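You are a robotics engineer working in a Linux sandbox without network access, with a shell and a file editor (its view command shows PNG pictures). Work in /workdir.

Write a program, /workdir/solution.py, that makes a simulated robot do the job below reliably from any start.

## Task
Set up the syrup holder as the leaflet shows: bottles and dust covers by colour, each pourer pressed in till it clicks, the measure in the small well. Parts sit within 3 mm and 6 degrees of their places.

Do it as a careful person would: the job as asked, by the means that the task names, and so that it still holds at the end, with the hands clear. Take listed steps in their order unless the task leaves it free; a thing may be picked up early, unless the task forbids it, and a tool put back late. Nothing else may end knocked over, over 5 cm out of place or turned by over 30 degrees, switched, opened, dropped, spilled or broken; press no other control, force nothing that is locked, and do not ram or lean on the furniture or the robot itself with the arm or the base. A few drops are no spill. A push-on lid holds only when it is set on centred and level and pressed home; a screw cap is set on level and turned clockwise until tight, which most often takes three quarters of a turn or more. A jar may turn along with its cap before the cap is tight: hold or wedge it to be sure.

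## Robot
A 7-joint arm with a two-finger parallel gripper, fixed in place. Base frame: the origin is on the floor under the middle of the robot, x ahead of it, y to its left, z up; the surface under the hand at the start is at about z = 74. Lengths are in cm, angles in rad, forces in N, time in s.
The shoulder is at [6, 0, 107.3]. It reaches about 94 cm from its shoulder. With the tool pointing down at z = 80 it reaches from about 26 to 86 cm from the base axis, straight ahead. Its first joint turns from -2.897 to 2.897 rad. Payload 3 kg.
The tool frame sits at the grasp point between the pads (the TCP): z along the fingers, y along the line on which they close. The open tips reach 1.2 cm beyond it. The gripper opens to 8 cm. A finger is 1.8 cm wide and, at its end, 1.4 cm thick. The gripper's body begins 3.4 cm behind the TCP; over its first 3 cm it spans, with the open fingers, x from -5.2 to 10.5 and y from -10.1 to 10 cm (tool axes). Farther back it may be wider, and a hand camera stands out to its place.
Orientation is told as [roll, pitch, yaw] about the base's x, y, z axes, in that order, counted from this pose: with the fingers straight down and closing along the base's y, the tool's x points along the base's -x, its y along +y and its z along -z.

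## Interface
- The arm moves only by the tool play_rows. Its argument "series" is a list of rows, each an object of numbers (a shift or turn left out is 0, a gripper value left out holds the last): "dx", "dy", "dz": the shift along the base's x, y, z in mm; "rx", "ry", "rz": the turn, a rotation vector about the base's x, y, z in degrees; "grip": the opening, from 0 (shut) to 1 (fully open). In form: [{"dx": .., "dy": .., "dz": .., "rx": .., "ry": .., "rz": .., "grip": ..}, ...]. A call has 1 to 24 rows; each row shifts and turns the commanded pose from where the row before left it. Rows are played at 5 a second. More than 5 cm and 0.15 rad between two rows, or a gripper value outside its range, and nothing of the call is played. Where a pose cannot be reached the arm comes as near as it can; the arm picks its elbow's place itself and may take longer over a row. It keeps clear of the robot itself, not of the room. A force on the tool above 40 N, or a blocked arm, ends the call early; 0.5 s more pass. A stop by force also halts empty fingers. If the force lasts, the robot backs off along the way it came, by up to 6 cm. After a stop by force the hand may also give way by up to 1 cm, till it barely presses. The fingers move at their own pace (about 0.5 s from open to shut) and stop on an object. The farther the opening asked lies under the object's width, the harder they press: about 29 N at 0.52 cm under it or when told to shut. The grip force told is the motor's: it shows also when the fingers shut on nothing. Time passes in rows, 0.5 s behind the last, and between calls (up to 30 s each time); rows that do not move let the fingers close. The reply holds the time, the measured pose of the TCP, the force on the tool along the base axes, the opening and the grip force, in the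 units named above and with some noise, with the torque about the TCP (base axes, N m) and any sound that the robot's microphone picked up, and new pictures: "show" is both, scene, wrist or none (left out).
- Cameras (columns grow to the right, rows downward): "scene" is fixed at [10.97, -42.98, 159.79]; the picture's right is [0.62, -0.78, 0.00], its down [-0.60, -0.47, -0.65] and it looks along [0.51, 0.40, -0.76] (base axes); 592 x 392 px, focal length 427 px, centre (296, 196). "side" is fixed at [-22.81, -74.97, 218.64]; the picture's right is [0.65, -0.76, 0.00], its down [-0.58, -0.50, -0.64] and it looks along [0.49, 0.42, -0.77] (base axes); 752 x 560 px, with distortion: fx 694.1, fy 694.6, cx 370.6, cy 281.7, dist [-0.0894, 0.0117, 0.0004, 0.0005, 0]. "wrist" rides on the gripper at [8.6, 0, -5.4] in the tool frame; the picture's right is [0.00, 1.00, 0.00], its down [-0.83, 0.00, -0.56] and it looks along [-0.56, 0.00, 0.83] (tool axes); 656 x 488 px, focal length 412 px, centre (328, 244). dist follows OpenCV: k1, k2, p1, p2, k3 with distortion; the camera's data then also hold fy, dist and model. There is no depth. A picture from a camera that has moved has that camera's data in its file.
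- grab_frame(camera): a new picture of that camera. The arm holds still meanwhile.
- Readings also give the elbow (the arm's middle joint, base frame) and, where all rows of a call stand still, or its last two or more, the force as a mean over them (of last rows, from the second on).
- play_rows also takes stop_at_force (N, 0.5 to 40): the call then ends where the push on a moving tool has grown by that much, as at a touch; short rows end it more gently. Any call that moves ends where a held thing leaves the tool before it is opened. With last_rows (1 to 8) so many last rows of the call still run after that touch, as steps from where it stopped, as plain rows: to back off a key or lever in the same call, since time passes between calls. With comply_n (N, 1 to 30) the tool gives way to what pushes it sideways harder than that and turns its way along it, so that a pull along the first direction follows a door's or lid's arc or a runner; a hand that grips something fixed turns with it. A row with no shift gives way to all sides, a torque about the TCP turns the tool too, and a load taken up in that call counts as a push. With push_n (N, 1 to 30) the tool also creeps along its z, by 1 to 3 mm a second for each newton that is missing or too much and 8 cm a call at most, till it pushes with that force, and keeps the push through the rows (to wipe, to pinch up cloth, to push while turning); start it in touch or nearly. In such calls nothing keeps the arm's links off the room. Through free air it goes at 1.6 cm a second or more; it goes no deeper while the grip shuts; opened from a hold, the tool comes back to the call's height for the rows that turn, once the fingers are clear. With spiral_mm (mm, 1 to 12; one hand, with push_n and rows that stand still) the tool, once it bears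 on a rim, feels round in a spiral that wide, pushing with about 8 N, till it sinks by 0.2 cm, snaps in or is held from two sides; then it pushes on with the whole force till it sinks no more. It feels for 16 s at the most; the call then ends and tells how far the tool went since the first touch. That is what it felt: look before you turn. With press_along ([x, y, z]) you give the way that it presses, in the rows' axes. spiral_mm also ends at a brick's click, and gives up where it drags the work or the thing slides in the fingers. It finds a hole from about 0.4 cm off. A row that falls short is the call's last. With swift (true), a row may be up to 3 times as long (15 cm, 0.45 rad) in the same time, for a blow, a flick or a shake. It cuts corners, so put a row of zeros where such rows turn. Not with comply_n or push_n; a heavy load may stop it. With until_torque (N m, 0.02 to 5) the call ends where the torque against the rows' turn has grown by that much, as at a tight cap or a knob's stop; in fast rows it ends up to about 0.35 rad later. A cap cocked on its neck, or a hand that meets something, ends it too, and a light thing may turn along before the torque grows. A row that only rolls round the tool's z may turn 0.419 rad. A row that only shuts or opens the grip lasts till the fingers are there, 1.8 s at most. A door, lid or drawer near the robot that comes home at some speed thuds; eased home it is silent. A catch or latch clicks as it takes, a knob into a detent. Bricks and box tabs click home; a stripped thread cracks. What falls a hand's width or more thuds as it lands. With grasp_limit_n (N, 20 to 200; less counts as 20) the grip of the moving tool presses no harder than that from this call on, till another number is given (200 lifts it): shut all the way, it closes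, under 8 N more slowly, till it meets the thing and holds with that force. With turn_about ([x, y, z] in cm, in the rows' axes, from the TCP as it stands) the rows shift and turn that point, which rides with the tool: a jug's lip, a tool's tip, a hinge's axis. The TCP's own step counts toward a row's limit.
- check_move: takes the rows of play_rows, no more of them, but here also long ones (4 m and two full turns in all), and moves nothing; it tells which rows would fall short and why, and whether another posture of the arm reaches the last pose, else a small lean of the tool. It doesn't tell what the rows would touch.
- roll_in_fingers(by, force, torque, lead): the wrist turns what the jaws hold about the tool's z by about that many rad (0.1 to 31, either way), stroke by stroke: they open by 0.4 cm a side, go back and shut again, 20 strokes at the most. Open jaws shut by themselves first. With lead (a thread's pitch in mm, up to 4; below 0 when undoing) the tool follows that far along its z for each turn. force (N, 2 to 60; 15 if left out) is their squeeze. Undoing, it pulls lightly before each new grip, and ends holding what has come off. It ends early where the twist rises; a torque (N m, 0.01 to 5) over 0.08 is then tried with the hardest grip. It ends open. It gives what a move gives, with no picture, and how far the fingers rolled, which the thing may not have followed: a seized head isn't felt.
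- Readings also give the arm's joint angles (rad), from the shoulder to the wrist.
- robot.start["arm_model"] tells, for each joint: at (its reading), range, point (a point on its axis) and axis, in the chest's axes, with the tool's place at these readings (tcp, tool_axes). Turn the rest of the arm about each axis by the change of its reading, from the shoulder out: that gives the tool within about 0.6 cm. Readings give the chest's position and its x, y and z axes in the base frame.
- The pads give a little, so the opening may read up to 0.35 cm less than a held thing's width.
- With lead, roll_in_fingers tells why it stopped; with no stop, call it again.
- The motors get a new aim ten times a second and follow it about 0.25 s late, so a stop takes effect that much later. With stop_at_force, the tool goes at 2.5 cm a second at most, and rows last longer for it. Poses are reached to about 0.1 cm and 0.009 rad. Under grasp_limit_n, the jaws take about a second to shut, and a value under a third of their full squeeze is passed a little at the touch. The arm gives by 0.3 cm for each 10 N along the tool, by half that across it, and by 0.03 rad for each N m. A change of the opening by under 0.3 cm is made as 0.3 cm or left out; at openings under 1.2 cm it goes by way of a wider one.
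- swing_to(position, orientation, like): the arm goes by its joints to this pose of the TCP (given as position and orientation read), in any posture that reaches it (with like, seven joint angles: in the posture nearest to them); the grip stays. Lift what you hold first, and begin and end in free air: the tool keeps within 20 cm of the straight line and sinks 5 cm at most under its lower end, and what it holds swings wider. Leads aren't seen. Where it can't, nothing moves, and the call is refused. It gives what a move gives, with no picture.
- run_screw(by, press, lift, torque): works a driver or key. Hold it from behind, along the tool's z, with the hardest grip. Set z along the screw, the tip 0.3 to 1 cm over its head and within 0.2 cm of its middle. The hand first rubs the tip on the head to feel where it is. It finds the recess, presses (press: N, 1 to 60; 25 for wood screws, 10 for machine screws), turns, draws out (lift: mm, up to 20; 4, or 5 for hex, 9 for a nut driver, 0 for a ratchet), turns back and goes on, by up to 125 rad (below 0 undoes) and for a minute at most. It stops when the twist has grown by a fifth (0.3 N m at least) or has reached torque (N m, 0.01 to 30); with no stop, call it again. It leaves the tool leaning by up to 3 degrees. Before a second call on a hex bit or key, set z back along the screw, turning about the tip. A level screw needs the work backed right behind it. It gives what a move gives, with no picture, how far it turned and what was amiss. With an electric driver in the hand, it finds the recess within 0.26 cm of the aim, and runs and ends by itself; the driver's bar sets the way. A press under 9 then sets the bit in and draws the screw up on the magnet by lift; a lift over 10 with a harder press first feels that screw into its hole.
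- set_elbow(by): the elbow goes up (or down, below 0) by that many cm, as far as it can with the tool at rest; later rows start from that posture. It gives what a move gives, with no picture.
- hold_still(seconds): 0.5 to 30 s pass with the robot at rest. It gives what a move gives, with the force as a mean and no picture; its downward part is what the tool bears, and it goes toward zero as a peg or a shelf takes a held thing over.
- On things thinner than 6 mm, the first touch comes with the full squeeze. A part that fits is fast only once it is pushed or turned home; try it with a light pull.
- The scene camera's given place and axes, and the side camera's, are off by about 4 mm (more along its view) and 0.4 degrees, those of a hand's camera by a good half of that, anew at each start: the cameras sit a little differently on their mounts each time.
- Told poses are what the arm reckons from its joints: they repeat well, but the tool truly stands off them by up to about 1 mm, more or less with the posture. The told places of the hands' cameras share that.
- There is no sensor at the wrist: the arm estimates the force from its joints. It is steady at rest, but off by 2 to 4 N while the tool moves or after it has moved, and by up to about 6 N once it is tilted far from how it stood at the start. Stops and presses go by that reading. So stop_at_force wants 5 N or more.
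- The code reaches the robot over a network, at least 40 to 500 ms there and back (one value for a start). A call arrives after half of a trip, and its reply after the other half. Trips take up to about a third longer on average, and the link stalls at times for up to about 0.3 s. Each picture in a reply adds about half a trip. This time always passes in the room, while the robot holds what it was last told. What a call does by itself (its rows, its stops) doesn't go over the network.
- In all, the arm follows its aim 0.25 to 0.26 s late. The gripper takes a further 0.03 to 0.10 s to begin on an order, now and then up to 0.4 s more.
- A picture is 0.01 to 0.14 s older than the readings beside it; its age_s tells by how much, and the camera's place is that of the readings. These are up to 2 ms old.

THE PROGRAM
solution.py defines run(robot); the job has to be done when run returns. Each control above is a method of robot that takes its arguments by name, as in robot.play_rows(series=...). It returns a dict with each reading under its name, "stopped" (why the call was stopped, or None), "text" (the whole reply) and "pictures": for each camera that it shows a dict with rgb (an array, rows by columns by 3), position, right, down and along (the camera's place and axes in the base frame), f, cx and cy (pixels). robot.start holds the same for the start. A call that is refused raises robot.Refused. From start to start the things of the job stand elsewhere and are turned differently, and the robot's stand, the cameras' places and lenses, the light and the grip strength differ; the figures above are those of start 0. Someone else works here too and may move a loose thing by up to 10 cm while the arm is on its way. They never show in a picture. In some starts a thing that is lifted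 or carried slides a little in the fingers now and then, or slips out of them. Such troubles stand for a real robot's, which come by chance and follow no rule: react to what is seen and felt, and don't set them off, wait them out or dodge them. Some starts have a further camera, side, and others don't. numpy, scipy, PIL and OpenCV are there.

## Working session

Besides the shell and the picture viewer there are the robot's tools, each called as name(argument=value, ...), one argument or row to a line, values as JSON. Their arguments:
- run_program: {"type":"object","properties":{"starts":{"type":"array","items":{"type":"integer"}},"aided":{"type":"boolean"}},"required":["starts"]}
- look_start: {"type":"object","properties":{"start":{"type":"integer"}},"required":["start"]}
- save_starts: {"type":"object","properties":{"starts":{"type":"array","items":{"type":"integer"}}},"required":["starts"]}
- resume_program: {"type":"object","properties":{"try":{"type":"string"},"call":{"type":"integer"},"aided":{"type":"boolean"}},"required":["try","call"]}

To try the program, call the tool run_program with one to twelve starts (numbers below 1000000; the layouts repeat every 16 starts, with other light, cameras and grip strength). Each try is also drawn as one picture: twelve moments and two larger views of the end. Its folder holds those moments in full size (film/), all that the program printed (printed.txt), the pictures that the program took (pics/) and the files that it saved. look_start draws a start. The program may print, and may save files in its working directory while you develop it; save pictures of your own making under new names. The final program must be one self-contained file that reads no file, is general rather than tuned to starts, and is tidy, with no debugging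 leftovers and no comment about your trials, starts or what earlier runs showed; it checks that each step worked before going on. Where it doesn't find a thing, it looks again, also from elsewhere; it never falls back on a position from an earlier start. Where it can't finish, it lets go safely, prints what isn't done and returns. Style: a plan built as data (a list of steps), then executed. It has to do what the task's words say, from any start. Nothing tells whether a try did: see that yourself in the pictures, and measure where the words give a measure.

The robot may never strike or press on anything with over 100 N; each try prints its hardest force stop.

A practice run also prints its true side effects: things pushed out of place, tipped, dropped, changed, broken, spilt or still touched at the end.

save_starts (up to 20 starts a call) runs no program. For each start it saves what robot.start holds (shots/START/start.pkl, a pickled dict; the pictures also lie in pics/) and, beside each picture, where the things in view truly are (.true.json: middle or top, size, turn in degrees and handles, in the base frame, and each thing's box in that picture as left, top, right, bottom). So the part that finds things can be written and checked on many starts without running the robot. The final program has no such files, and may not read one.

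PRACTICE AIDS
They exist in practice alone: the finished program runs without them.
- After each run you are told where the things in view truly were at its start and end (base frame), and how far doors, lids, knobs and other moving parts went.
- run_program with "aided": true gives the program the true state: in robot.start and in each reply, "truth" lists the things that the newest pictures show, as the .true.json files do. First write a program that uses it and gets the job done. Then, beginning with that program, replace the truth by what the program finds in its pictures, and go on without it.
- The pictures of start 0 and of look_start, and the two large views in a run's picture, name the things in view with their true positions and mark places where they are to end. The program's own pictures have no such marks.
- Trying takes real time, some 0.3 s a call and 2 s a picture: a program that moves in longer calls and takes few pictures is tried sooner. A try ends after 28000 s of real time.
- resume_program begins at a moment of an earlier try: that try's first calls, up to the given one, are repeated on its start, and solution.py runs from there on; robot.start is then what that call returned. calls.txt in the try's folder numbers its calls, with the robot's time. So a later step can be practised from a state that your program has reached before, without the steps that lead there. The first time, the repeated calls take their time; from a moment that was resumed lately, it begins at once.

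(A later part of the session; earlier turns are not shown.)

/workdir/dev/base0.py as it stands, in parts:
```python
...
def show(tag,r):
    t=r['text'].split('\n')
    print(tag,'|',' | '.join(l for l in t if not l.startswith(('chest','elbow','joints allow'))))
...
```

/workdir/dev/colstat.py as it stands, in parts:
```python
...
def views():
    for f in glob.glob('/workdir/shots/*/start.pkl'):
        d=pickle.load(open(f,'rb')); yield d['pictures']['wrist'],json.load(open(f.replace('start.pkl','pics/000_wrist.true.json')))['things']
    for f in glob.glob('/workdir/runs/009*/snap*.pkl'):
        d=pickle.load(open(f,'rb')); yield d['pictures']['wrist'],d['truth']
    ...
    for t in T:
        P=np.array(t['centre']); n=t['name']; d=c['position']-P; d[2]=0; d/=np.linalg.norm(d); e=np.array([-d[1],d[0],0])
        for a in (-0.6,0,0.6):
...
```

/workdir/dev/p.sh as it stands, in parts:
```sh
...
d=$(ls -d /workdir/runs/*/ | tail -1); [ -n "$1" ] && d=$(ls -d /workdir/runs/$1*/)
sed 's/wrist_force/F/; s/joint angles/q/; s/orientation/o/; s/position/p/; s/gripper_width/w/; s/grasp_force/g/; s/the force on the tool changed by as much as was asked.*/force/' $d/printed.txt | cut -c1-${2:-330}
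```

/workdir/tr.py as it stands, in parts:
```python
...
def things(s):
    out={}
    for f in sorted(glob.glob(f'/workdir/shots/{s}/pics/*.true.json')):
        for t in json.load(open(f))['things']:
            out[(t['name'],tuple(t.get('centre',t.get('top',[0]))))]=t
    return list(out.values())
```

```bash
cd /workdir/dev; cat > p1_shapes.py <<'E'
"""Sets up the syrup holder: bottles, pourers, dust covers and the measure.

Lengths are in cm, forces in N, angles in degrees unless a name says rad.
All that is seen is seen with the hand's camera, by fitting the outlines of
known shapes to the edges in its pictures.
"""
from dataclasses import dataclass, field, replace
from itertools import product

import cv2
import numpy as np
from scipy.spatial.transform import Rotation

COLOURS = ("red", "yellow", "green", "purple")
X, Y, UP = np.eye(3)
FINGERS_DOWN = np.diag([-1.0, 1.0, -1.0])


# ---------------------------------------------------------------- geometry

def unit(v):
    v = np.asarray(v, float)
    return v / np.maximum(np.linalg.norm(v, axis=-1, keepdims=True), 1e-9)


def turn(axis, degrees):
    return Rotation.from_rotvec(np.radians(degrees) * unit(axis)).as_matrix()


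def rotvec(matrix):
    return Rotation.from_matrix(matrix).as_rotvec()


def heading(degrees):
    a = np.radians(degrees)
    return np.stack([np.cos(a), np.sin(a), np.zeros_like(a)], -1)


def bearing(v):
    return float(np.degrees(np.arctan2(v[1], v[0])))


def angle(a, b):
    return float(np.degrees(np.arccos(np.clip(unit(a) @ unit(b), -1, 1))))


def wrap(degrees):
    return (degrees + 180) % 360 - 180


def gap(a, b):
    """Level distance between two points."""
    return float(np.hypot(*(np.asarray(a)[:2] - np.asarray(b)[:2])))


def align(a, b):
    """The least rotation that takes direction a to direction b."""
    return turn(np.cross(a, b), angle(a, b))


def ramp(x, low, high):
    return np.clip((x - low) / (high - low), 0, 1)


@dataclass(frozen=True, eq=False)
class Pose:
    p: np.ndarray
    R: np.ndarray = field(default_factory=lambda: np.eye(3))

    @property
    def axis(self):
        return self.R[:, 2]

    def at(self, local):
        return np.asarray(local, float) @ self.R.T + self.p

    def local(self, points):
        return (np.asarray(points, float) - self.p) @ self.R

    def inverse(self):
        return Pose(-self.p @ self.R, self.R.T)

    def __matmul__(self, other):
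        return Pose(self.at(other.p), self.R @ other.R)

    def shifted(self, by):
        return Pose(self.p + by, self.R)

    def turned(self, rotation, about):
        return Pose(about + rotation @ (self.p - about), rotation @ self.R)

    def towards(self, other, share):
        spin = Rotation.from_rotvec(share * rotvec(other.R @ self.R.T))
        return Pose(self.p + share * (other.p - self.p), spin.as_matrix() @ self.R)


def tool_axes(yaw, lean=0.0):
    """Fingers down, the camera facing the bearing yaw, the tips leant that way."""
    return turn(UP, yaw) @ turn(Y, -lean) @ FINGERS_DOWN


# ------------------------------------------------------------------ shapes

def ring_points(centre, radius, count):
    spokes = heading(np.arange(count) * 360.0 / count)
    return np.asarray(centre) + radius * spokes, np.cross(UP, spokes)


def line_points(a, b, spacing):
    a, b = np.asarray(a, float), np.asarray(b, float)
    count = max(3, int(np.linalg.norm(b - a) / spacing))
    share = (np.arange(count)[:, None] + 0.5) / count
    return a + share * (b - a), np.tile(unit(b - a), (count, 1))


def cone_sides(eye, a, b, radius_a, radius_b, spacing):
    """The two lines that bound the cone from a to b as seen from the eye."""
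    a, b = np.asarray(a, float), np.asarray(b, float)
    axis = unit(b - a)
    height = (eye - a) @ axis
    out = eye - a - height * axis
    reach = radius_a + (radius_b - radius_a) * height / np.linalg.norm(b - a)
    cos = reach / max(np.linalg.norm(out), 1e-6)
    if abs(cos) > 0.98:
        return []
    across = np.sqrt(1 - cos ** 2) * np.cross(axis, unit(out))
    return [line_points(a + radius_a * e, b + radius_b * e, spacing)
            for e in (cos * unit(out) + across, cos * unit(out) - across)]


@dataclass(frozen=True, eq=False)
class Round:
    """A part that is round about its z axis, with its foot at the origin.

    profile: (height, radius) of the outside, from foot to top.
    sides:   (height, radius, height, radius, tint) of walls whose outline shows.
    rings:   (height, radius, tint) of circles that show.
    marks:   (height, radius, degrees from the side facing the camera, tint,
             weight) of spots that have that tint or, weighing below 0, lack it.
    rests:   (height of the foot, slope of the axis) as it lies on its side.
    A tint names a colour map of a View; "own" stands for the part's colour.
    """
    name: str
    profile: tuple
    sides: tuple
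    rings: tuple
    marks: tuple
    rests: tuple
    spacing: float
    bend: tuple = ()

    @property
    def height(self):
        return self.profile[-1][0]

    def radius(self, height):
        return np.interp(height, *zip(*self.profile), left=0, right=0)

    def hides(self, points, eye):
        """Which of the points (in the part's axes) lie behind the part."""
        steps = 0.12 * 1.16 ** np.arange(36)
        along = points[:, None] + steps[:, None] * unit(eye - points)[:, None]
        inside = np.hypot(along[..., 0], along[..., 1]) < self.radius(along[..., 2]) - 0.04
        return inside.any(1)

    def outline(self, eye):
        pieces = []
        for h0, r0, h1, r1, tint in self.sides:
            lines = cone_sides(eye, h0 * UP, h1 * UP, r0, r1, self.spacing)
            pieces += [(*line, tint) for line in lines]
        for h, r, tint in self.rings:
            pieces.append((*ring_points(h * UP, r, int(6.3 * r / self.spacing)), tint))
        if self.bend:
            pieces += [(*line, "any") for line in cone_sides(eye, *self.bend, self.spacing)]
        return pieces

    def distance(self, points):
        """Distance of the points (in the part's axes) from the part."""
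        spot = np.stack([points[..., 2], np.hypot(points[..., 0], points[..., 1])], -1)
        corners = np.array([(0, 0), *self.profile, (self.height, 0)], float)
        start, run = corners[:-1], np.diff(corners, axis=0)
        offset = spot[..., None, :] - start
        share = np.clip((offset * run).sum(-1) / (run * run).sum(-1), 0, 1)
        away = np.linalg.norm(offset - share[..., None] * run, axis=-1).min(-1)
        away = np.where(spot[..., 1] < self.radius(spot[..., 0]), -away, away)
        if self.bend:
            knee, tip, radius, _ = (np.array(v) for v in self.bend)
            share = np.clip((points - knee) @ (tip - knee) / np.sum((tip - knee) ** 2), 0, 0.9)
            nearest = knee + share[..., None] * (tip - knee)
            away = np.minimum(away, np.linalg.norm(points - nearest, axis=-1) - 0.8 * radius)
        return away


@dataclass(frozen=True, eq=False)
class Bar:
    """A bar along x with round holes (x, radius); the origin is under its middle."""
    name: str
    size: tuple
    holes: tuple = ()

    @property
    def height(self):
        return self.size[2]

    def hides(self, points, eye):
        steps = 0.15 * 1.2 ** np.arange(24)
        along = points[:, None] + steps[:, None] * unit(eye - points)[:, None]
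        inside = self.distance(along) < -0.05
        for x, radius in self.holes:
            inside &= np.hypot(along[..., 0] - x, along[..., 1]) > radius
        return inside.any(1)

    def outline(self, eye):
        x, y, z = self.size[0] / 2, self.size[1] / 2, self.size[2]
        corners = [(x, y, z), (-x, y, z), (-x, -y, z), (x, -y, z)]
        pieces = [(*line_points(a, b, 1.0), "any")
                  for a, b in zip(corners, corners[1:] + corners[:1])]
        return pieces + [(*ring_points((at, 0, z), r, int(14 * r)), "any") for at, r in self.holes]

    def distance(self, points):
        half = np.array(self.size) / 2
        beyond = np.abs(points - half[2] * UP) - half
        return np.linalg.norm(np.maximum(beyond, 0), axis=-1) + np.minimum(beyond.max(-1), 0)


def both(height, radius, degrees, tint, weight):
    return (height, radius, degrees, tint, weight), (height, radius, -degrees, tint, weight)


BOTTLE = Round(
    "bottle", ((0, 2.6), (10.4, 2.6), (13.2, 1.27), (16, 1.27)),
    sides=((0.3, 2.6, 3.9, 2.6, "any"), (3.9, 2.62, 8.8, 2.62, "any"), (8.8, 2.6, 10.2, 2.6, "any"),
           (10.8, 2.42, 13.0, 1.37, "any"), (13.4, 1.27, 16, 1.27, "any")),
    rings=((3.9, 2.62, "own"), (8.8, 2.62, "own"), (16, 1.27, "any")),
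    marks=((11.6, 0, 0, "own", 1), (4.25, 2.6, 0, "own", 1), (8.45, 2.6, 0, "own", 1),
           *both(4.25, 2.6, 50, "own", 1), *both(8.45, 2.6, 50, "own", 1),
           *both(6.4, 3.6, 90, "own", -1), (1.5, 2.6, 0, "own", -1)),
    rests=((2.6, 0),), spacing=0.45)
COVER = Round(
    "dust cover", ((0, 1.8), (7.4, 1.5), (7.9, 1.1)),
    sides=((0.2, 1.79, 7.3, 1.5, "own"),),
    rings=((0, 1.8, "own"), (7.6, 1.45, "own")),
    marks=((4, 0, 0, "own", 1), (1, 0, 0, "own", 1), (7, 0, 0, "own", 1),
           *both(2, 1.1, 90, "own", 1), *both(6.5, 0.9, 90, "own", 1),
           *both(2, 2.5, 90, "own", -1), *both(6.5, 2.2, 90, "own", -1)),
    rests=((1.8, -2.3),), spacing=0.35)
MEASURE = Round(
    "measure", ((0, 1.8), (6.2, 1.8)),
    sides=((0.2, 1.8, 6.0, 1.8, "own"),),
    rings=((0, 1.8, "own"), (6.2, 1.75, "any")),
    marks=((3.1, 0, 0, "own", 1), (1, 0, 0, "own", 1), (6.2, 0, 0, "hollow", 2),
           *both(2, 1.1, 90, "own", 1), *both(5.5, 1.0, 90, "own", 1),
           *both(2, 2.5, 90, "own", -1), *both(5.5, 2.5, 90, "own", -1)),
    rests=((1.8, 0),), spacing=0.35)
POURER = Round(
    "pourer", ((0, 0.75), (0.3, 0.85), (2.09, 0.85), (2.1, 1.4), (3.3, 1.4), (3.31, 0.42), (5.7, 0.38)),
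    sides=((0.3, 0.85, 2.0, 0.87, "black"), (2.15, 1.4, 3.25, 1.4, "any"), (3.4, 0.42, 5.6, 0.38, "any")),
    rings=((0, 0.75, "black"), (2.1, 1.4, "any"), (3.3, 1.4, "any")),
    marks=((0.9, 0, 0, "black", 2), *both(0.9, 0.45, 90, "black", 1), *both(0.9, 1.6, 90, "black", -1),
           (2.7, 1.4, 0, "steel", 1), (4.4, 0, 0, "steel", 1), (5.6, 0, 0, "steel", 1),
           (-1.2, 0, 0, "black", -1), (4.4, 0, 0, "black", -1)),
    rests=((1.47, -2), (0.72, 18)), spacing=0.18,
    bend=((0, 0, 5.7), (0.75, 0, 7.55), 0.37, 0.25))
HOLDER = Bar("holder", (33, 7.6, 4.2), ((-12.5, 2.72), (-5.5, 2.72), (1.5, 2.72), (8.5, 2.72), (13.7, 1.92)))
BLOCK = Bar("pourer block", (20, 4.4, 2.6), tuple((x, 0.97) for x in (-7.5, -2.5, 2.5, 7.5)))


@dataclass(eq=False)
class Thing:
    shape: object
    pose: Pose
    colour: str = ""
    match: float = 0.0

    @property
    def name(self):
        return f"{self.colour} {self.shape.name}".strip()

    @property
    def middle(self):
        return self.pose.at(self.shape.height / 2 * UP)

    @property
    def tilt(self):
        return angle(self.pose.axis, UP)

    def placed(self, pose):
        return replace(self, pose=pose)

    def distance(self, points):
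        return self.shape.distance(self.pose.local(points))


E
cat > p2_vision.py <<'E'
# ---------------------------------------------------------------- pictures

TABLE_RGB = np.array([175, 125, 72]) / 255
FINGER_HULL = np.array([(x, y, z) for x in (-1.05, 1.05) for y, z in (
    (-0.05, 1.25), (1.5, 1.25), (-0.05, -0.8), (2.7, -2.6), (0.3, -3.4), (2.7, -3.4))])


def table_colour(pictures):
    """The colour of the table top, which fills most of these pictures."""
    rgb = np.concatenate([p["rgb"][:350:4, ::4].reshape(-1, 3) for p in pictures]) / 255
    wood = (rgb[:, 0] > 1.12 * rgb[:, 1]) & (rgb[:, 1] > 1.15 * rgb[:, 2]) & (rgb[:, 0] > 0.3)
    return np.median(rgb[wood] if wood.any() else rgb, 0)


def sample(image, pixels):
    """The image's values at these pixel places, interpolated."""
    flat = pixels.reshape(-1, 2).astype(np.float32) - 0.5
    count = len(flat)
    flat = np.pad(flat, ((0, 1024 - count % 1024), (0, 0))).reshape(-1, 1024, 2)
    values = cv2.remap(image, flat, None, cv2.INTER_LINEAR, borderMode=cv2.BORDER_REPLICATE)
    return values.reshape(-1, *image.shape[2:])[:count].reshape(*pixels.shape[:-1], *image.shape[2:])


class View:
    """A picture of the hand's camera; mount corrects the camera's told pose."""

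    def __init__(self, picture, tool, opening, mount, wood):
        axes = np.array([picture[k] for k in ("right", "down", "along")], float).T
        self.told = Pose(np.array(picture["position"], float), Rotation.from_matrix(axes).as_matrix())
        self.camera = self.told @ mount
        self.tool = tool
        self.focal = float(picture["f"])
        self.centre = np.array([picture["cx"], picture["cy"]], float)
        self.rgb = (picture["rgb"] / 255 * TABLE_RGB / wood).astype(np.float32)
        logs = np.log(cv2.GaussianBlur(self.rgb, (0, 0), 0.8) + 0.08)
        self.shades = logs @ np.float32([[1 / 3, 2, 0], [1 / 3, -2, 1.5], [1 / 3, 0, -1.5]])
        self.tints = {}
        self.clear = np.zeros(self.rgb.shape[:2], np.uint8)
        self.clear[4:-4, 4:-4] = 1
        for side in (1, -1):
            corners, _ = self.project(tool.at((FINGER_HULL + opening / 2 * Y) * (1, side, 1)))
            hull = cv2.convexHull(corners.astype(np.int32))
            cv2.fillConvexPoly(self.clear, hull, 0)
            cv2.polylines(self.clear, [hull], True, 0, 9)

    def project(self, points):
        local = self.camera.local(points)
        depth = np.maximum(local[..., 2], 0.5)
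        return self.centre + self.focal * local[..., :2] / depth[..., None], depth

    def shows(self, pixels):
        return sample(self.clear, pixels) > 0

    def tint(self, name):
        """How much each pixel has the named look, from 0 to 1."""
        if name not in self.tints:
            hsv = cv2.cvtColor(cv2.GaussianBlur(self.rgb, (0, 0), 1.0), cv2.COLOR_RGB2HSV)
            hue, sat, val = (hsv[..., 0] + 130) % 360 - 130, hsv[..., 1], hsv[..., 2]
            lit = ramp(val, 0.1, 0.17)
            looks = {
                "red": lambda: ramp(hue, -14, -8) * ramp(hue, 17, 12) * ramp(sat, 0.25, 0.36)
                * ramp(np.maximum(sat, 0.78 * ramp(hue, 13, 8)), 0.58, 0.7) * ramp(val, 0.25, 0.36),
                "yellow": lambda: ramp(hue + 22 * (sat - 0.6).clip(0), 37, 41) * ramp(hue, 62, 55)
                * ramp(sat, 0.25, 0.38) * lit,
                "green": lambda: ramp(hue, 50, 65) * ramp(hue, 175, 155) * ramp(sat, 0.12, 0.22) * lit,
                "purple": lambda: ramp(hue, -110, -95) * ramp(hue, -4, -14) * ramp(sat, 0.1, 0.2) * lit,
                "copper": lambda: ramp(hue, -5, 1) * ramp(hue, 29, 25) * ramp(sat, 0.63, 0.73),
                "hollow": lambda: ramp(hue, 20, 14) * ramp(sat, 0.55, 0.7) * ramp(val, 0.52, 0.4),
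                "black": lambda: ramp(val, 0.4, 0.28) * ramp(sat * val, 0.13, 0.08),
                "steel": lambda: cv2.dilate(ramp(sat, 0.4, 0.26) * ramp(val, 0.33, 0.48), np.ones((3, 3))),
                "pale": lambda: ramp(val, 0.6, 0.74) * ramp(sat, 0.54, 0.49) * ramp(hue, 30, 32.5)
                * ramp(hue, 42, 38) * ramp(sat, 0.2, 0.3),
                "paper": lambda: ramp(sat, 0.3, 0.22) * ramp(val, 0.5, 0.62),
            }
            self.tints[name] = looks[name]().astype(np.float32)
        return self.tints[name]


def edges(view, thing, reach, others=()):
    """Pairs the points of the thing's outline with edges up to reach pixels off.

    Returns the points, the pixels by which each moves for a cm along the base's
    axes, how far off its edge is, and how clear that edge is.
    """
    eye = thing.pose.local(view.camera.p)
    pieces = thing.shape.outline(eye)
    local = np.concatenate([piece[0] for piece in pieces])
    tangents = np.concatenate([piece[1] for piece in pieces]) @ thing.pose.R.T
    tints = np.concatenate([[piece[2]] * len(piece[0]) for piece in pieces])
    points = thing.pose.at(local)
    pixels, depth = view.project(points)
    keep = view.shows(pixels) & (depth > 2) & ~thing.shape.hides(local, eye)
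    for other in others:
        if other is not thing and keep.any() and is_between(other, view.camera.p, thing):
            keep[keep] = ~other.shape.hides(other.pose.local(points[keep]), other.pose.local(view.camera.p))
    points, tangents, tints, pixels = points[keep], tangents[keep], tints[keep], pixels[keep]
    if not keep.any():
        return points, points, np.zeros(0), np.zeros(0)
    normals = unit(view.project(points + 0.01 * tangents)[0] - pixels)[:, ::-1] * (1, -1)
    moves = np.stack([((view.project(points + 0.01 * e)[0] - pixels) * normals).sum(1) / 0.01
                      for e in np.eye(3)], 1)

    half = int(np.ceil(reach)) + 3
    across = np.arange(-half, half + 1.0)
    spots = pixels[:, None] + across[:, None] * normals[:, None]
    beside = 1.2 * normals[:, None, ::-1] * (1, -1)
    shades = sum(sample(view.shades, spots + k * beside) for k in (-1, 0, 1)) / 3
    slope = np.linalg.norm(shades[:, 2:] - shades[:, :-2], axis=-1)
    before, here, after = slope[:, :-2], slope[:, 1:-1], slope[:, 2:]
    clear = here ** 2 / (here ** 2 + 0.11 ** 2) * (here >= before) * (here > after)
    for name in set(tints) - {"any"}:
        rows = tints == name
        tint = sample(view.tint(thing.colour if name == "own" else name), spots[rows])
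        clear[rows] *= 0.2 + 0.8 * ramp(np.abs(tint[:, 4:] - tint[:, :-4]), 0.1, 0.5)
    offsets = across[2:-2] + 0.5 * (after - before) / np.maximum(2 * here - before - after, 1e-6)
    clear *= view.shows(spots[:, 2:-2])
    merit = clear * (0.3 + here) ** 0.5 * np.exp(-(across[2:-2] / reach) ** 2)
    best = np.arange(len(points)), merit.argmax(1)
    return points, moves, np.where(merit[best] > 0, offsets[best], 0), clear[best]


def is_between(other, eye, thing):
    """Whether the other thing may hide some of the thing from the eye."""
    sizes = [max(getattr(t.shape, "size", (t.shape.height,))) / 2 + 1 for t in (other, thing)]
    sight = thing.middle - eye
    share = np.clip((other.middle - eye) @ sight / (sight @ sight), 0, 1)
    return np.linalg.norm(eye + share * sight - other.middle) < sizes[0] + share * sizes[1]


def solve(rows, offsets, clear, reach, spread, drift):
    """The robust least-squares step for unknowns with that prior spread."""
    step = np.zeros(rows.shape[1])
    for _ in range(3):
        weight = clear / (1 + ((offsets - rows @ step) / (0.45 * reach)) ** 2) ** 2
        weighted = rows.T * weight / (1 + 0.3 * reach ** 2)
        step = np.linalg.solve(weighted @ rows + np.diag(spread ** -2.0),
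                               weighted @ offsets - drift / spread ** 2)
    return step


def match(thing, views, others=()):
    """The share of the thing's outline that the views bear out."""
    found = [edges(view, thing, 2, others)[2:] for view in views]
    offsets, clear = (np.concatenate(part) for part in zip(*found))
    return float((clear * np.exp(-(offsets / 1.5) ** 2)).sum() / max(len(clear), 25))


def fit(thing, views, spread, others=(), slack=0.6, axes=np.eye(3), pivot=None):
    """The thing, moved until its outline lies on the edges in the views.

    spread: how far it may shift along the axes (cm) and turn about them (degrees).
    slack:  how far off its outline may be at first (cm).
    """
    spread = np.maximum(np.array(spread, float) * np.repeat([1, np.pi / 180], 3), 1e-5)
    hinge = thing.pose.local(thing.middle if pivot is None else pivot)
    others = [other for other in others if other is not thing]
    drift = np.zeros(6)
    for shrink in (1, 0.7, 0.5, 0.35, 0.2, 0.1, 0):
        centre = thing.pose.at(hinge)
        rows, offsets, clear, reaches = [], [], [], []
        for view in views:
            reach = max(2.0, shrink * slack * view.focal / np.linalg.norm(view.camera.p - centre))
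            points, moves, offset, weight = edges(view, thing, reach, others)
            rows.append(np.hstack([moves @ axes, np.cross(points - centre, moves) @ axes]))
            offsets.append(offset)
            clear.append(weight)
            reaches.append(np.full(len(offset), reach))
        step = solve(*map(np.concatenate, (rows, offsets, clear, reaches)), spread, drift)
        drift += step
        spin = Rotation.from_rotvec(axes @ step[3:]).as_matrix()
        thing = thing.placed(thing.pose.turned(spin, centre).shifted(axes @ step[:3]))
    return replace(thing, match=match(thing, views, others))


def calibrate(holder, views):
    """The camera's true pose in its told one, and the holder, from views all round it."""
    mount, drift = Pose(np.zeros(3)), np.zeros(12)
    spread = np.array([3, 3, 0.4, 1e-5, 1e-5, 0.2] + [0.3] * 3 + [0.006] * 3)
    for reach in (10, 8, 6, 4, 3, 2, 2, 2):
        rows, offsets, clear = [], [], []
        for view in views:
            points, moves, offset, weight = edges(view, holder, reach)
            eye = view.camera
            rows.append(np.hstack([moves, np.cross(points - holder.middle, moves),
                                   -moves @ eye.R, -np.cross(points - eye.p, moves) @ eye.R]))
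            offsets.append(offset)
            clear.append(weight)
        step = solve(*map(np.concatenate, (rows, offsets, clear)), reach, spread, drift)
        drift += step
        spin = Rotation.from_rotvec(step[3:6]).as_matrix()
        holder = holder.placed(holder.pose.turned(spin, holder.middle).shifted(step[:3]))
        mount = mount @ Pose(step[6:9], Rotation.from_rotvec(step[9:]).as_matrix())
        for view in views:
            view.camera = view.told @ mount
    return mount, replace(holder, match=match(holder, views))


# ----------------------------------------------------------------- finding

ON_TABLE = (3, 3, 0, 0, 0, 20)


def level_grid(centre, half, spacing):
    steps = np.arange(-half, half + 1e-6, spacing)
    x, y = np.meshgrid(steps, steps, indexing="ij")
    return np.stack([x, y, np.zeros_like(x)], -1) + centre


def mean_tint(views, name, points):
    """The mean of a tint at the points, over the views that show them."""
    total, count = np.zeros(points.shape[:-1]), np.zeros(points.shape[:-1])
    for view in views:
        pixels, _ = view.project(points)
        seen = view.shows(pixels)
        total += seen * sample(view.tint(name), pixels)
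        count += seen
    return total / np.maximum(count, 1)


def find_holder(views, table):
    """The holder, from the row of round rims that its wells make."""
    best, spacing = None, 0.25
    for view in views:
        sight = view.camera.axis
        grid = level_grid(view.camera.p + sight * (table + HOLDER.height - view.camera.p[2]) / sight[2], 45, spacing)
        pixels, _ = view.project(grid)
        flat = cv2.GaussianBlur(sample(view.shades, pixels), (0, 0), 0.8)
        slopes, seen = np.gradient(flat, axis=(0, 1)), view.shows(pixels)
        rims = np.zeros(seen.shape, np.float32)
        for spoke in heading(np.arange(24) * 15.0):
            slope = np.linalg.norm(spoke[0] * slopes[0] + spoke[1] * slopes[1], axis=-1)
            cross = np.linalg.norm(spoke[1] * slopes[0] - spoke[0] * slopes[1], axis=-1)
            shift = np.round(-HOLDER.holes[0][1] * spoke[:2] / spacing).astype(int)
            rims += np.roll(seen * ramp(slope - cross, 0.02, 0.12), shift, (0, 1)) / 24
        rims = cv2.dilate(rims, np.ones((3, 3)))
        for yaw in range(0, 180, 2):
            shifts = [np.round(-(x + 2) * heading(yaw)[:2] / spacing).astype(int) for x, _ in HOLDER.holes[:4]]
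            row = sum(np.roll(rims, shift, (0, 1)) for shift in shifts)
            if best is None or row.max() > best[0]:
                best = row.max(), grid[np.unravel_index(row.argmax(), row.shape)], yaw, view
    _, middle, yaw, view = best
    guesses = [Pose(middle - HOLDER.height * UP + x * heading(y), turn(UP, y))
               for y in (yaw, yaw + 180) for x in (2, -5, 9)]
    return max((fit(Thing(HOLDER, pose), [view], ON_TABLE, slack=0.8) for pose in guesses), key=lambda t: t.match)


def find_block(views, centre, others=()):
    """The pourer block, from its pale top, within 30 cm of a point on the table."""
    spacing = 0.5
    grid = level_grid(centre + BLOCK.height * UP, 40, spacing)
    pale = mean_tint(views, "pale", grid).astype(np.float32)
    pale[np.linalg.norm(grid - centre, axis=-1) > 40] = 0
    guesses = []
    for yaw in range(0, 180, 5):
        away = BLOCK.distance(level_grid(UP, 13, spacing) @ turn(UP, yaw))
        top, rim = away <= 0, (away > 0.4) & (away < 2)
        score = cv2.filter2D(pale, -1, np.float32(top / top.sum() - rim / rim.sum()))
        score[np.linalg.norm(grid - centre, axis=-1) > 30] = 0
        spot = grid[np.unravel_index(score.argmax(), score.shape)]
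        guesses.append((score.max(), Pose(spot - BLOCK.height * UP, turn(UP, yaw))))
    guesses.sort(key=lambda guess: -guess[0])
    return max((fit(Thing(BLOCK, pose), views, ON_TABLE, others, 0.8) for _, pose in guesses[:3]),
               key=lambda t: t.match)


def mark_score(shape, colour, feet, axes, views):
    """How well the marks of parts with these feet and axes agree with the views."""
    total, count = np.zeros(len(feet)), np.zeros(len(feet))
    for view in views:
        sight = view.camera.p - feet
        front = unit(sight - (sight * axes).sum(1, keepdims=True) * axes)
        beside = np.cross(axes, front)
        score, seen_weight = np.zeros(len(feet)), np.zeros(len(feet))
        for height, radius, degrees, tint, weight in shape.marks:
            spoke = radius * heading(degrees)
            pixels, _ = view.project(feet + height * axes + spoke[0] * front + spoke[1] * beside)
            seen = view.shows(pixels)
            score += seen * weight * sample(view.tint(colour if tint == "own" else tint), pixels)
            seen_weight += seen * max(weight, 0)
        total += score
        count += seen_weight
    return total / np.maximum(count, sum(max(mark[4], 0) for mark in shape.marks))


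def guess_poses(shape, colour, views, centre, half, lying, limit):
    """The likeliest poses of a part that stands or lies on the level of centre."""
    anchor, _, _, tint, _ = shape.marks[0]
    stances = [(0.0, UP[None])]
    if lying:
        round_about = heading(np.arange(0, 360, 12.0))
        stances = [(foot, np.cos(np.radians(slope)) * round_about + np.sin(np.radians(slope)) * UP)
                   for foot, slope in shape.rests]
    feet, axes = [], []
    for foot, directions in stances:
        spots = level_grid(centre + (foot + anchor * directions[0, 2]) * UP, half, 0.5).reshape(-1, 3)
        tinted = mean_tint(views, colour if tint == "own" else tint, spots)
        chosen = np.argsort(-tinted)[:1500]
        spots = spots[chosen[tinted[chosen] > 0.25]]
        feet.append((spots[:, None] - anchor * directions).reshape(-1, 3))
        axes.append(np.tile(directions, (len(spots), 1)))
    feet, axes = np.concatenate(feet), np.concatenate(axes)
    score = mark_score(shape, colour, feet, axes, views)
    poses = []
    while len(poses) < limit and len(score) and score.max() > 0.25:
        best = score.argmax()
        poses.append(Pose(feet[best], align(UP, axes[best])))
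        score[(np.linalg.norm(feet - feet[best], axis=1) < 2) & (axes @ axes[best] > 0.75)] = 0
    return poses


def with_bend(pourer, views, others=()):
    """The pourer, turned about its own axis to where its bent spout is seen."""
    rolled = [pourer.placed(pourer.pose @ Pose(np.zeros(3), turn(UP, roll))) for roll in range(0, 360, 20)]
    spout = replace(POURER, sides=(), rings=())
    return max(rolled, key=lambda t: match(replace(t, shape=spout), views, others))


def refine(thing, views, others=(), slack=0.6):
    """A thing that rests near where it is thought to be, fitted to the views."""
    if thing.tilt < 1:
        spread = (2, 2, 0, 0, 0, 0) if isinstance(thing.shape, Round) else ON_TABLE
        thing = fit(thing, views, spread, others, slack)
    elif thing.shape is POURER:
        collar = thing.pose.at(2.7 * UP)
        thing = fit(replace(thing, shape=replace(POURER, bend=())), views, (2, 2, 0.05, 6, 6, 20), others, slack,
                    pivot=collar)
    else:
        thing = fit(thing, views, (2, 2, 0.1, 3, 3, 20), others, slack)
    if thing.shape.name == POURER.name:
        thing = with_bend(replace(thing, shape=POURER), views, others)
        free = (0.1, 0.1, 0.1, 1.5, 1.5, 15) if thing.tilt >= 1 else (0.1, 0.1, 0, 0, 0, 15)
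        thing = fit(thing, views, free, others, 0.15, thing.pose.R, thing.pose.at(2.7 * UP))
    return thing


def find_parts(shape, colour, views, centre, half, lying, others=(), limit=4):
    """Parts of one kind in the square round centre, the best matches first."""
    found = []
    for pose in guess_poses(shape, colour, views, centre, half, lying, limit):
        guess = Thing(shape, pose, colour)
        near = nearest_views(views, guess.middle)
        if near:
            thing = refine(guess, near, others)
            marks = mark_score(shape, colour, thing.pose.p[None], thing.pose.axis[None], near)[0]
            found.append(replace(thing, match=thing.match * float(ramp(marks, 0.05, 0.4))))
    return sorted(found, key=lambda t: -t.match)


def nearest_views(views, point, count=4):
    showing = [view for view in views if view.shows(view.project(point)[0])]
    return sorted(showing, key=lambda view: np.linalg.norm(view.camera.p - point))[:count]


E
cat > viz.py <<'E'
import pickle,glob,json,time
def draw(view,things,others=(),scale=1):
    im=cv2.resize((np.clip(view.rgb,0,1)*255).astype('u1'),None,fx=scale,fy=scale,interpolation=cv2.INTER_CUBIC)
    for t in things:
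        P,m,o,c=edges(view,t,2,others)
        if not len(P): continue
        for (u,v),oo,cc in zip(view.project(P)[0]*scale,o,c):
            q=cc*np.exp(-(oo/1.5)**2)
            cv2.circle(im,(int(u),int(v)),1 if scale>1 else 0,(0,255,0) if q>0.4 else (0,80,255),-1)
    return im
def crop(view,things,others=(),size=330,span=None):
    t=things[0]; uv,d=view.project(t.middle); span=span or (t.shape.height+4)
    half=int(view.focal*span/2/d); s=size/(2*half)
    im=draw(view,things,others,scale=s); im=np.pad(im,((size,size),(size,size),(0,0)))
    u,v=(np.clip(uv,0,[656,488])*s).astype(int)+size
    return im[v-size//2:v+size//2,u-size//2:u+size//2]
def sheet(ims,f,cols=4):
    ims=list(ims)
    while len(ims)%cols: ims.append(ims[0]*0)
    cv2.imwrite(f,np.vstack([np.hstack(ims[i:i+cols]) for i in range(0,len(ims),cols)])[...,::-1])
def toolpose(r): return Pose(np.array(r['position'],float),Rotation.from_euler('xyz',r['orientation']).as_matrix()@FINGERS_DOWN)
def load(run,mount=None):
    D=[pickle.load(open(f,'rb')) for f in sorted(glob.glob(f'{run}/snap*.pkl'))]
    D=[d for d in D if 'wrist' in d['pictures']]
    wood=table_colour([d['pictures']['wrist'] for d in D[:4]])
    V=[View(d['pictures']['wrist'],toolpose(d['last']),d['last']['gripper_width'],mount or Pose(np.zeros(3)),wood) for d in D]
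    T={}
    for d in D:
        for t in d.get('truth',[]): T[(t['name'],tuple(np.round(t['centre'])))]=t
    return V,list(T.values())
np.set_printoptions(precision=2,suppress=True,linewidth=200)
E
cat > t1.py <<'E'
for f in ('p1_shapes.py','p2_vision.py','viz.py'): exec(open('/workdir/dev/'+f).read())
for run in sorted(glob.glob('/workdir/runs/009*')):
    V,T=load(run); t0=time.time()
    H=find_holder(V,74.0); t1=time.time()
    print(run[-8:],'holder',H.pose.p,round(bearing(H.pose.R[:,0]),1),round(H.match,2),round(t1-t0,1))
    B=find_block(V,H.pose.at([0,-8,0])); print('  block',B.pose.p,round(bearing(B.pose.R[:,0]),1),round(B.match,2),[t['centre'] for t in T if 'block' in t['name']])
    for shape,key,cols in ((BOTTLE,'syrup',COLOURS),(COVER,'dust',COLOURS),(MEASURE,'thimble',['copper'])):
        out=[]
        for c in cols:
            F=find_parts(shape,c,V,H.pose.p,50,False,[H])
            tc=[t['centre'] for t in T if t['name'].startswith(c+' '+key)][0]
            out.append(c[0]+':'+' '.join(f'{f.match:.2f}/{gap(f.middle,tc):.1f}' for f in F[:2]))
        print('  ',shape.name,out)
    F=find_parts(POURER,'',V,H.pose.at([0,-10,0]),30,True,[H,B],12)
    tp=[t for t in T if t['name']=='steel pourer']
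    print('   pourer',[t['tilt'] for t in tp],[f"{f.match:.2f}/{min(gap(f.pose.at(3.8*UP),t['centre']) for t in tp):.1f}/{f.tilt:.0f}" for f in F[:8]],round(time.time()-t1,1))
E
python3 t1.py
```

```text
start208 holder [66.35 -5.07 74.  ] -89.9 0.77 1.0
  block [54.39  4.82 74.  ] 89.9 0.8 [[54.4, 5.0, 75.3]]Traceback (most recent call last):
  File "/workdir/dev/t1.py", line 10, in <module>
    F=find_parts(shape,c,V,H.pose.p,50,False,[H])
  File "<string>", line 341, in find_parts
  File "<string>", line 350, in nearest_views
  File "<string>", line 52, in shows
  File "<string>", line 21, in sample
TypeError: reshape() takes exactly 1 argument (0 given)
```

```bash
cd /workdir/dev; sed -i 's/\[:count\].reshape(\*pixels.shape\[:-1\], \*image.shape\[2:\])/[:count].reshape(pixels.shape[:-1] + image.shape[2:])/' p2_vision.py; python3 t1.py
```

```text
start208 holder [66.35 -5.07 74.  ] -89.9 0.77 1.4
  block [54.39  4.82 74.  ] 89.9 0.8 [[54.4, 5.0, 75.3]]
   bottle ['r:0.45/0.1 0.18/23.3', 'y:0.42/0.2 0.30/35.0', 'g:0.40/0.1 0.15/17.7', 'p:0.39/0.1 0.08/33.1']
   dust cover ['r:0.69/0.0 0.11/24.6', 'y:0.69/0.1 0.26/0.8', 'g:0.69/0.1 0.12/34.8', 'p:0.62/0.2 0.13/25.9']
   measure ['c:0.51/0.2 0.40/40.9']
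   pourer [92, 92, 92, 72] ['0.54/0.2/68', '0.51/0.0/86', '0.45/0.4/98', '0.31/25.1/68', '0.31/25.5/93', '0.27/19.9/88', '0.25/1.1/90', '0.22/20.2/95'] 4.5
start209 holder [66.14  0.3  74.  ] -89.8 0.8 1.4
  block [54.17 10.4  74.  ] 90.1 0.65 [[54.4, 10.0, 75.3]]
   bottle ['r:0.59/0.3 0.21/24.8', 'y:0.38/0.1 0.24/34.2', 'g:0.13/26.3 0.09/27.2', 'p:0.36/0.4 0.29/49.5']
   dust cover ['r:0.67/0.3 0.09/36.3', 'y:0.58/0.3 0.12/13.8', 'g:0.59/0.4 0.17/15.2', 'p:0.54/0.4 0.53/0.3']
   measure ['c:0.56/0.4 0.40/51.9']
   pourer [92, 0, 92, 72] ['0.55/0.4/73', '0.49/0.4/94', '0.44/0.3/77', '0.37/26.5/70', '0.34/26.9/72', '0.34/1.6/76', '0.31/26.5/73', '0.25/22.6/90'] 4.7
start210 holder [54.08 47.   74.  ] -44.9 0.72 1.3
  block [38.71 45.64 74.  ] 135.0 0.69 [[38.5, 45.5, 75.3]]
   bottle ['r:0.47/0.5 0.19/29.2', 'y:0.48/0.4 0.31/3.6', 'g:0.12/36.4 0.10/38.1', 'p:0.20/47.0 0.16/47.3']
   dust cover ['r:0.62/0.4 0.14/35.3', 'y:0.70/0.4 0.20/59.1', 'g:0.62/0.4 0.14/28.6', 'p:0.54/0.5 0.17/2.8']
   measure ['c:0.57/0.3 0.47/42.8']
   pourer [92, 92, 92, 92] ['0.59/0.3/89', '0.53/0.1/73', '0.49/0.2/87', '0.39/28.0/100', '0.36/0.3/71', '0.34/27.9/91', '0.30/30.3/92', '0.30/22.0/90'] 4.3
start211 holder [66.19 20.28 74.  ] -89.8 0.81 1.4
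  block [57.15 34.15 74.  ] 73.0 0.74 []
   bottle ['r:0.38/0.3 0.24/25.3', 'y:0.52/0.5 0.21/35.1', 'g:0.11/20.8 0.08/24.3', 'p:0.30/0.5 0.14/35.9']
   dust cover ['r:0.68/0.3 0.15/25.7', 'y:0.58/0.3 0.20/37.0', 'g:0.66/0.3 0.15/38.2', 'p:0.67/0.3 0.23/37.9']
   measure ['c:0.62/0.4 0.53/50.6']
   pourer [92, 0, 0, 92] ['0.57/0.4/87', '0.47/0.2/79', '0.36/27.0/92', '0.33/33.5/93', '0.28/27.9/71', '0.28/22.1/87', '0.28/33.5/95', '0.27/35.7/93'] 4.7
start212 holder [ 66.5  -10.43  74.  ] -89.9 0.56 1.4
  block [54.66 -0.17 74.  ] 89.9 0.65 []
   bottle ['r:0.13/31.8 0.12/33.5', 'y:0.36/0.4 0.20/36.0', 'g:0.12/19.1 0.08/21.3', 'p:0.21/0.4 0.17/50.5']
   dust cover ['r:0.58/0.3 0.10/2.5', 'y:0.67/0.4 0.13/37.7', 'g:0.60/0.4 0.25/9.9', 'p:0.72/0.4 0.17/52.5']
   measure ['c:0.63/0.3 0.35/35.7']
   pourer [92, 92, 92, 92] ['0.46/0.3/86', '0.42/0.5/76', '0.29/2.9/74', '0.28/31.9/89', '0.26/1.4/86', '0.26/32.1/87', '0.22/1.5/70', '0.21/27.1/89'] 4.1
start213 holder [66.04 19.82 74.  ] -89.9 0.67 1.4
  block [54.22 29.88 74.  ] 90.0 0.79 []
   bottle ['r:0.53/0.2 0.17/3.8', 'y:0.48/0.1 0.15/32.2', 'g:0.43/0.2 0.10/20.1', 'p:0.20/40.1 0.15/42.6']
   dust cover ['r:0.65/0.1 0.26/47.2', 'y:0.76/0.1 0.13/14.4', 'g:0.71/0.3 0.15/16.1', 'p:0.73/0.2 0.14/14.4']
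   measure ['c:0.56/0.2 0.34/24.3']
   pourer [92, 0, 92, 92] ['0.62/0.3/90', '0.52/0.3/82', '0.50/0.4/97', '0.39/28.4/69', '0.38/1.3/76', '0.35/29.2/70', '0.35/23.1/67', '0.33/40.6/85'] 4.9
start214 holder [50.47 50.19 74.  ] -44.8 0.68 1.4
  block [35.02 48.84 74.  ] 134.9 0.78 [[34.9, 49.1, 75.3]]
   bottle ['r:0.48/0.1 0.21/42.9', 'y:0.26/0.3 0.25/28.6', 'g:0.16/20.1 0.14/27.7', 'p:0.23/44.5 0.17/46.6']
   dust cover ['r:0.62/0.2 0.24/44.1', 'y:0.70/0.2 0.18/33.6', 'g:0.67/0.2 0.15/13.5', 'p:0.70/0.1 0.10/8.9']
   measure ['c:0.50/0.5 0.45/53.4']
   pourer [92, 92, 92, 92] ['0.57/0.4/80', '0.54/0.3/89', '0.54/0.4/79', '0.51/0.2/84', '0.32/24.2/71', '0.24/24.8/91', '0.24/34.0/93', '0.22/19.2/93'] 4.3
start215 holder [60.42 39.95 74.  ] -45.0 0.8 1.4
  block [45.06 38.22 74.  ] 135.0 0.54 [[45.5, 38.5, 75.3]]
   bottle ['r:0.42/0.3 0.23/25.3', 'y:0.21/40.6 0.10/42.4', 'g:0.14/32.7 0.13/30.8', 'p:0.23/39.3 0.20/36.1']
   dust cover ['r:0.53/0.9 0.17/55.9', 'y:0.50/0.8 0.19/47.2', 'g:0.51/0.7 0.18/25.5', 'p:0.41/0.5 0.27/0.8']
   measure ['c:0.33/55.0 0.33/1.8']
   pourer [92, 92, 92, 92] ['0.44/0.6/91', '0.44/0.7/70', '0.40/0.8/87', '0.35/0.6/69', '0.32/30.1/70', '0.27/32.9/71', '0.26/33.4/96', '0.25/25.1/92'] 4.0
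```

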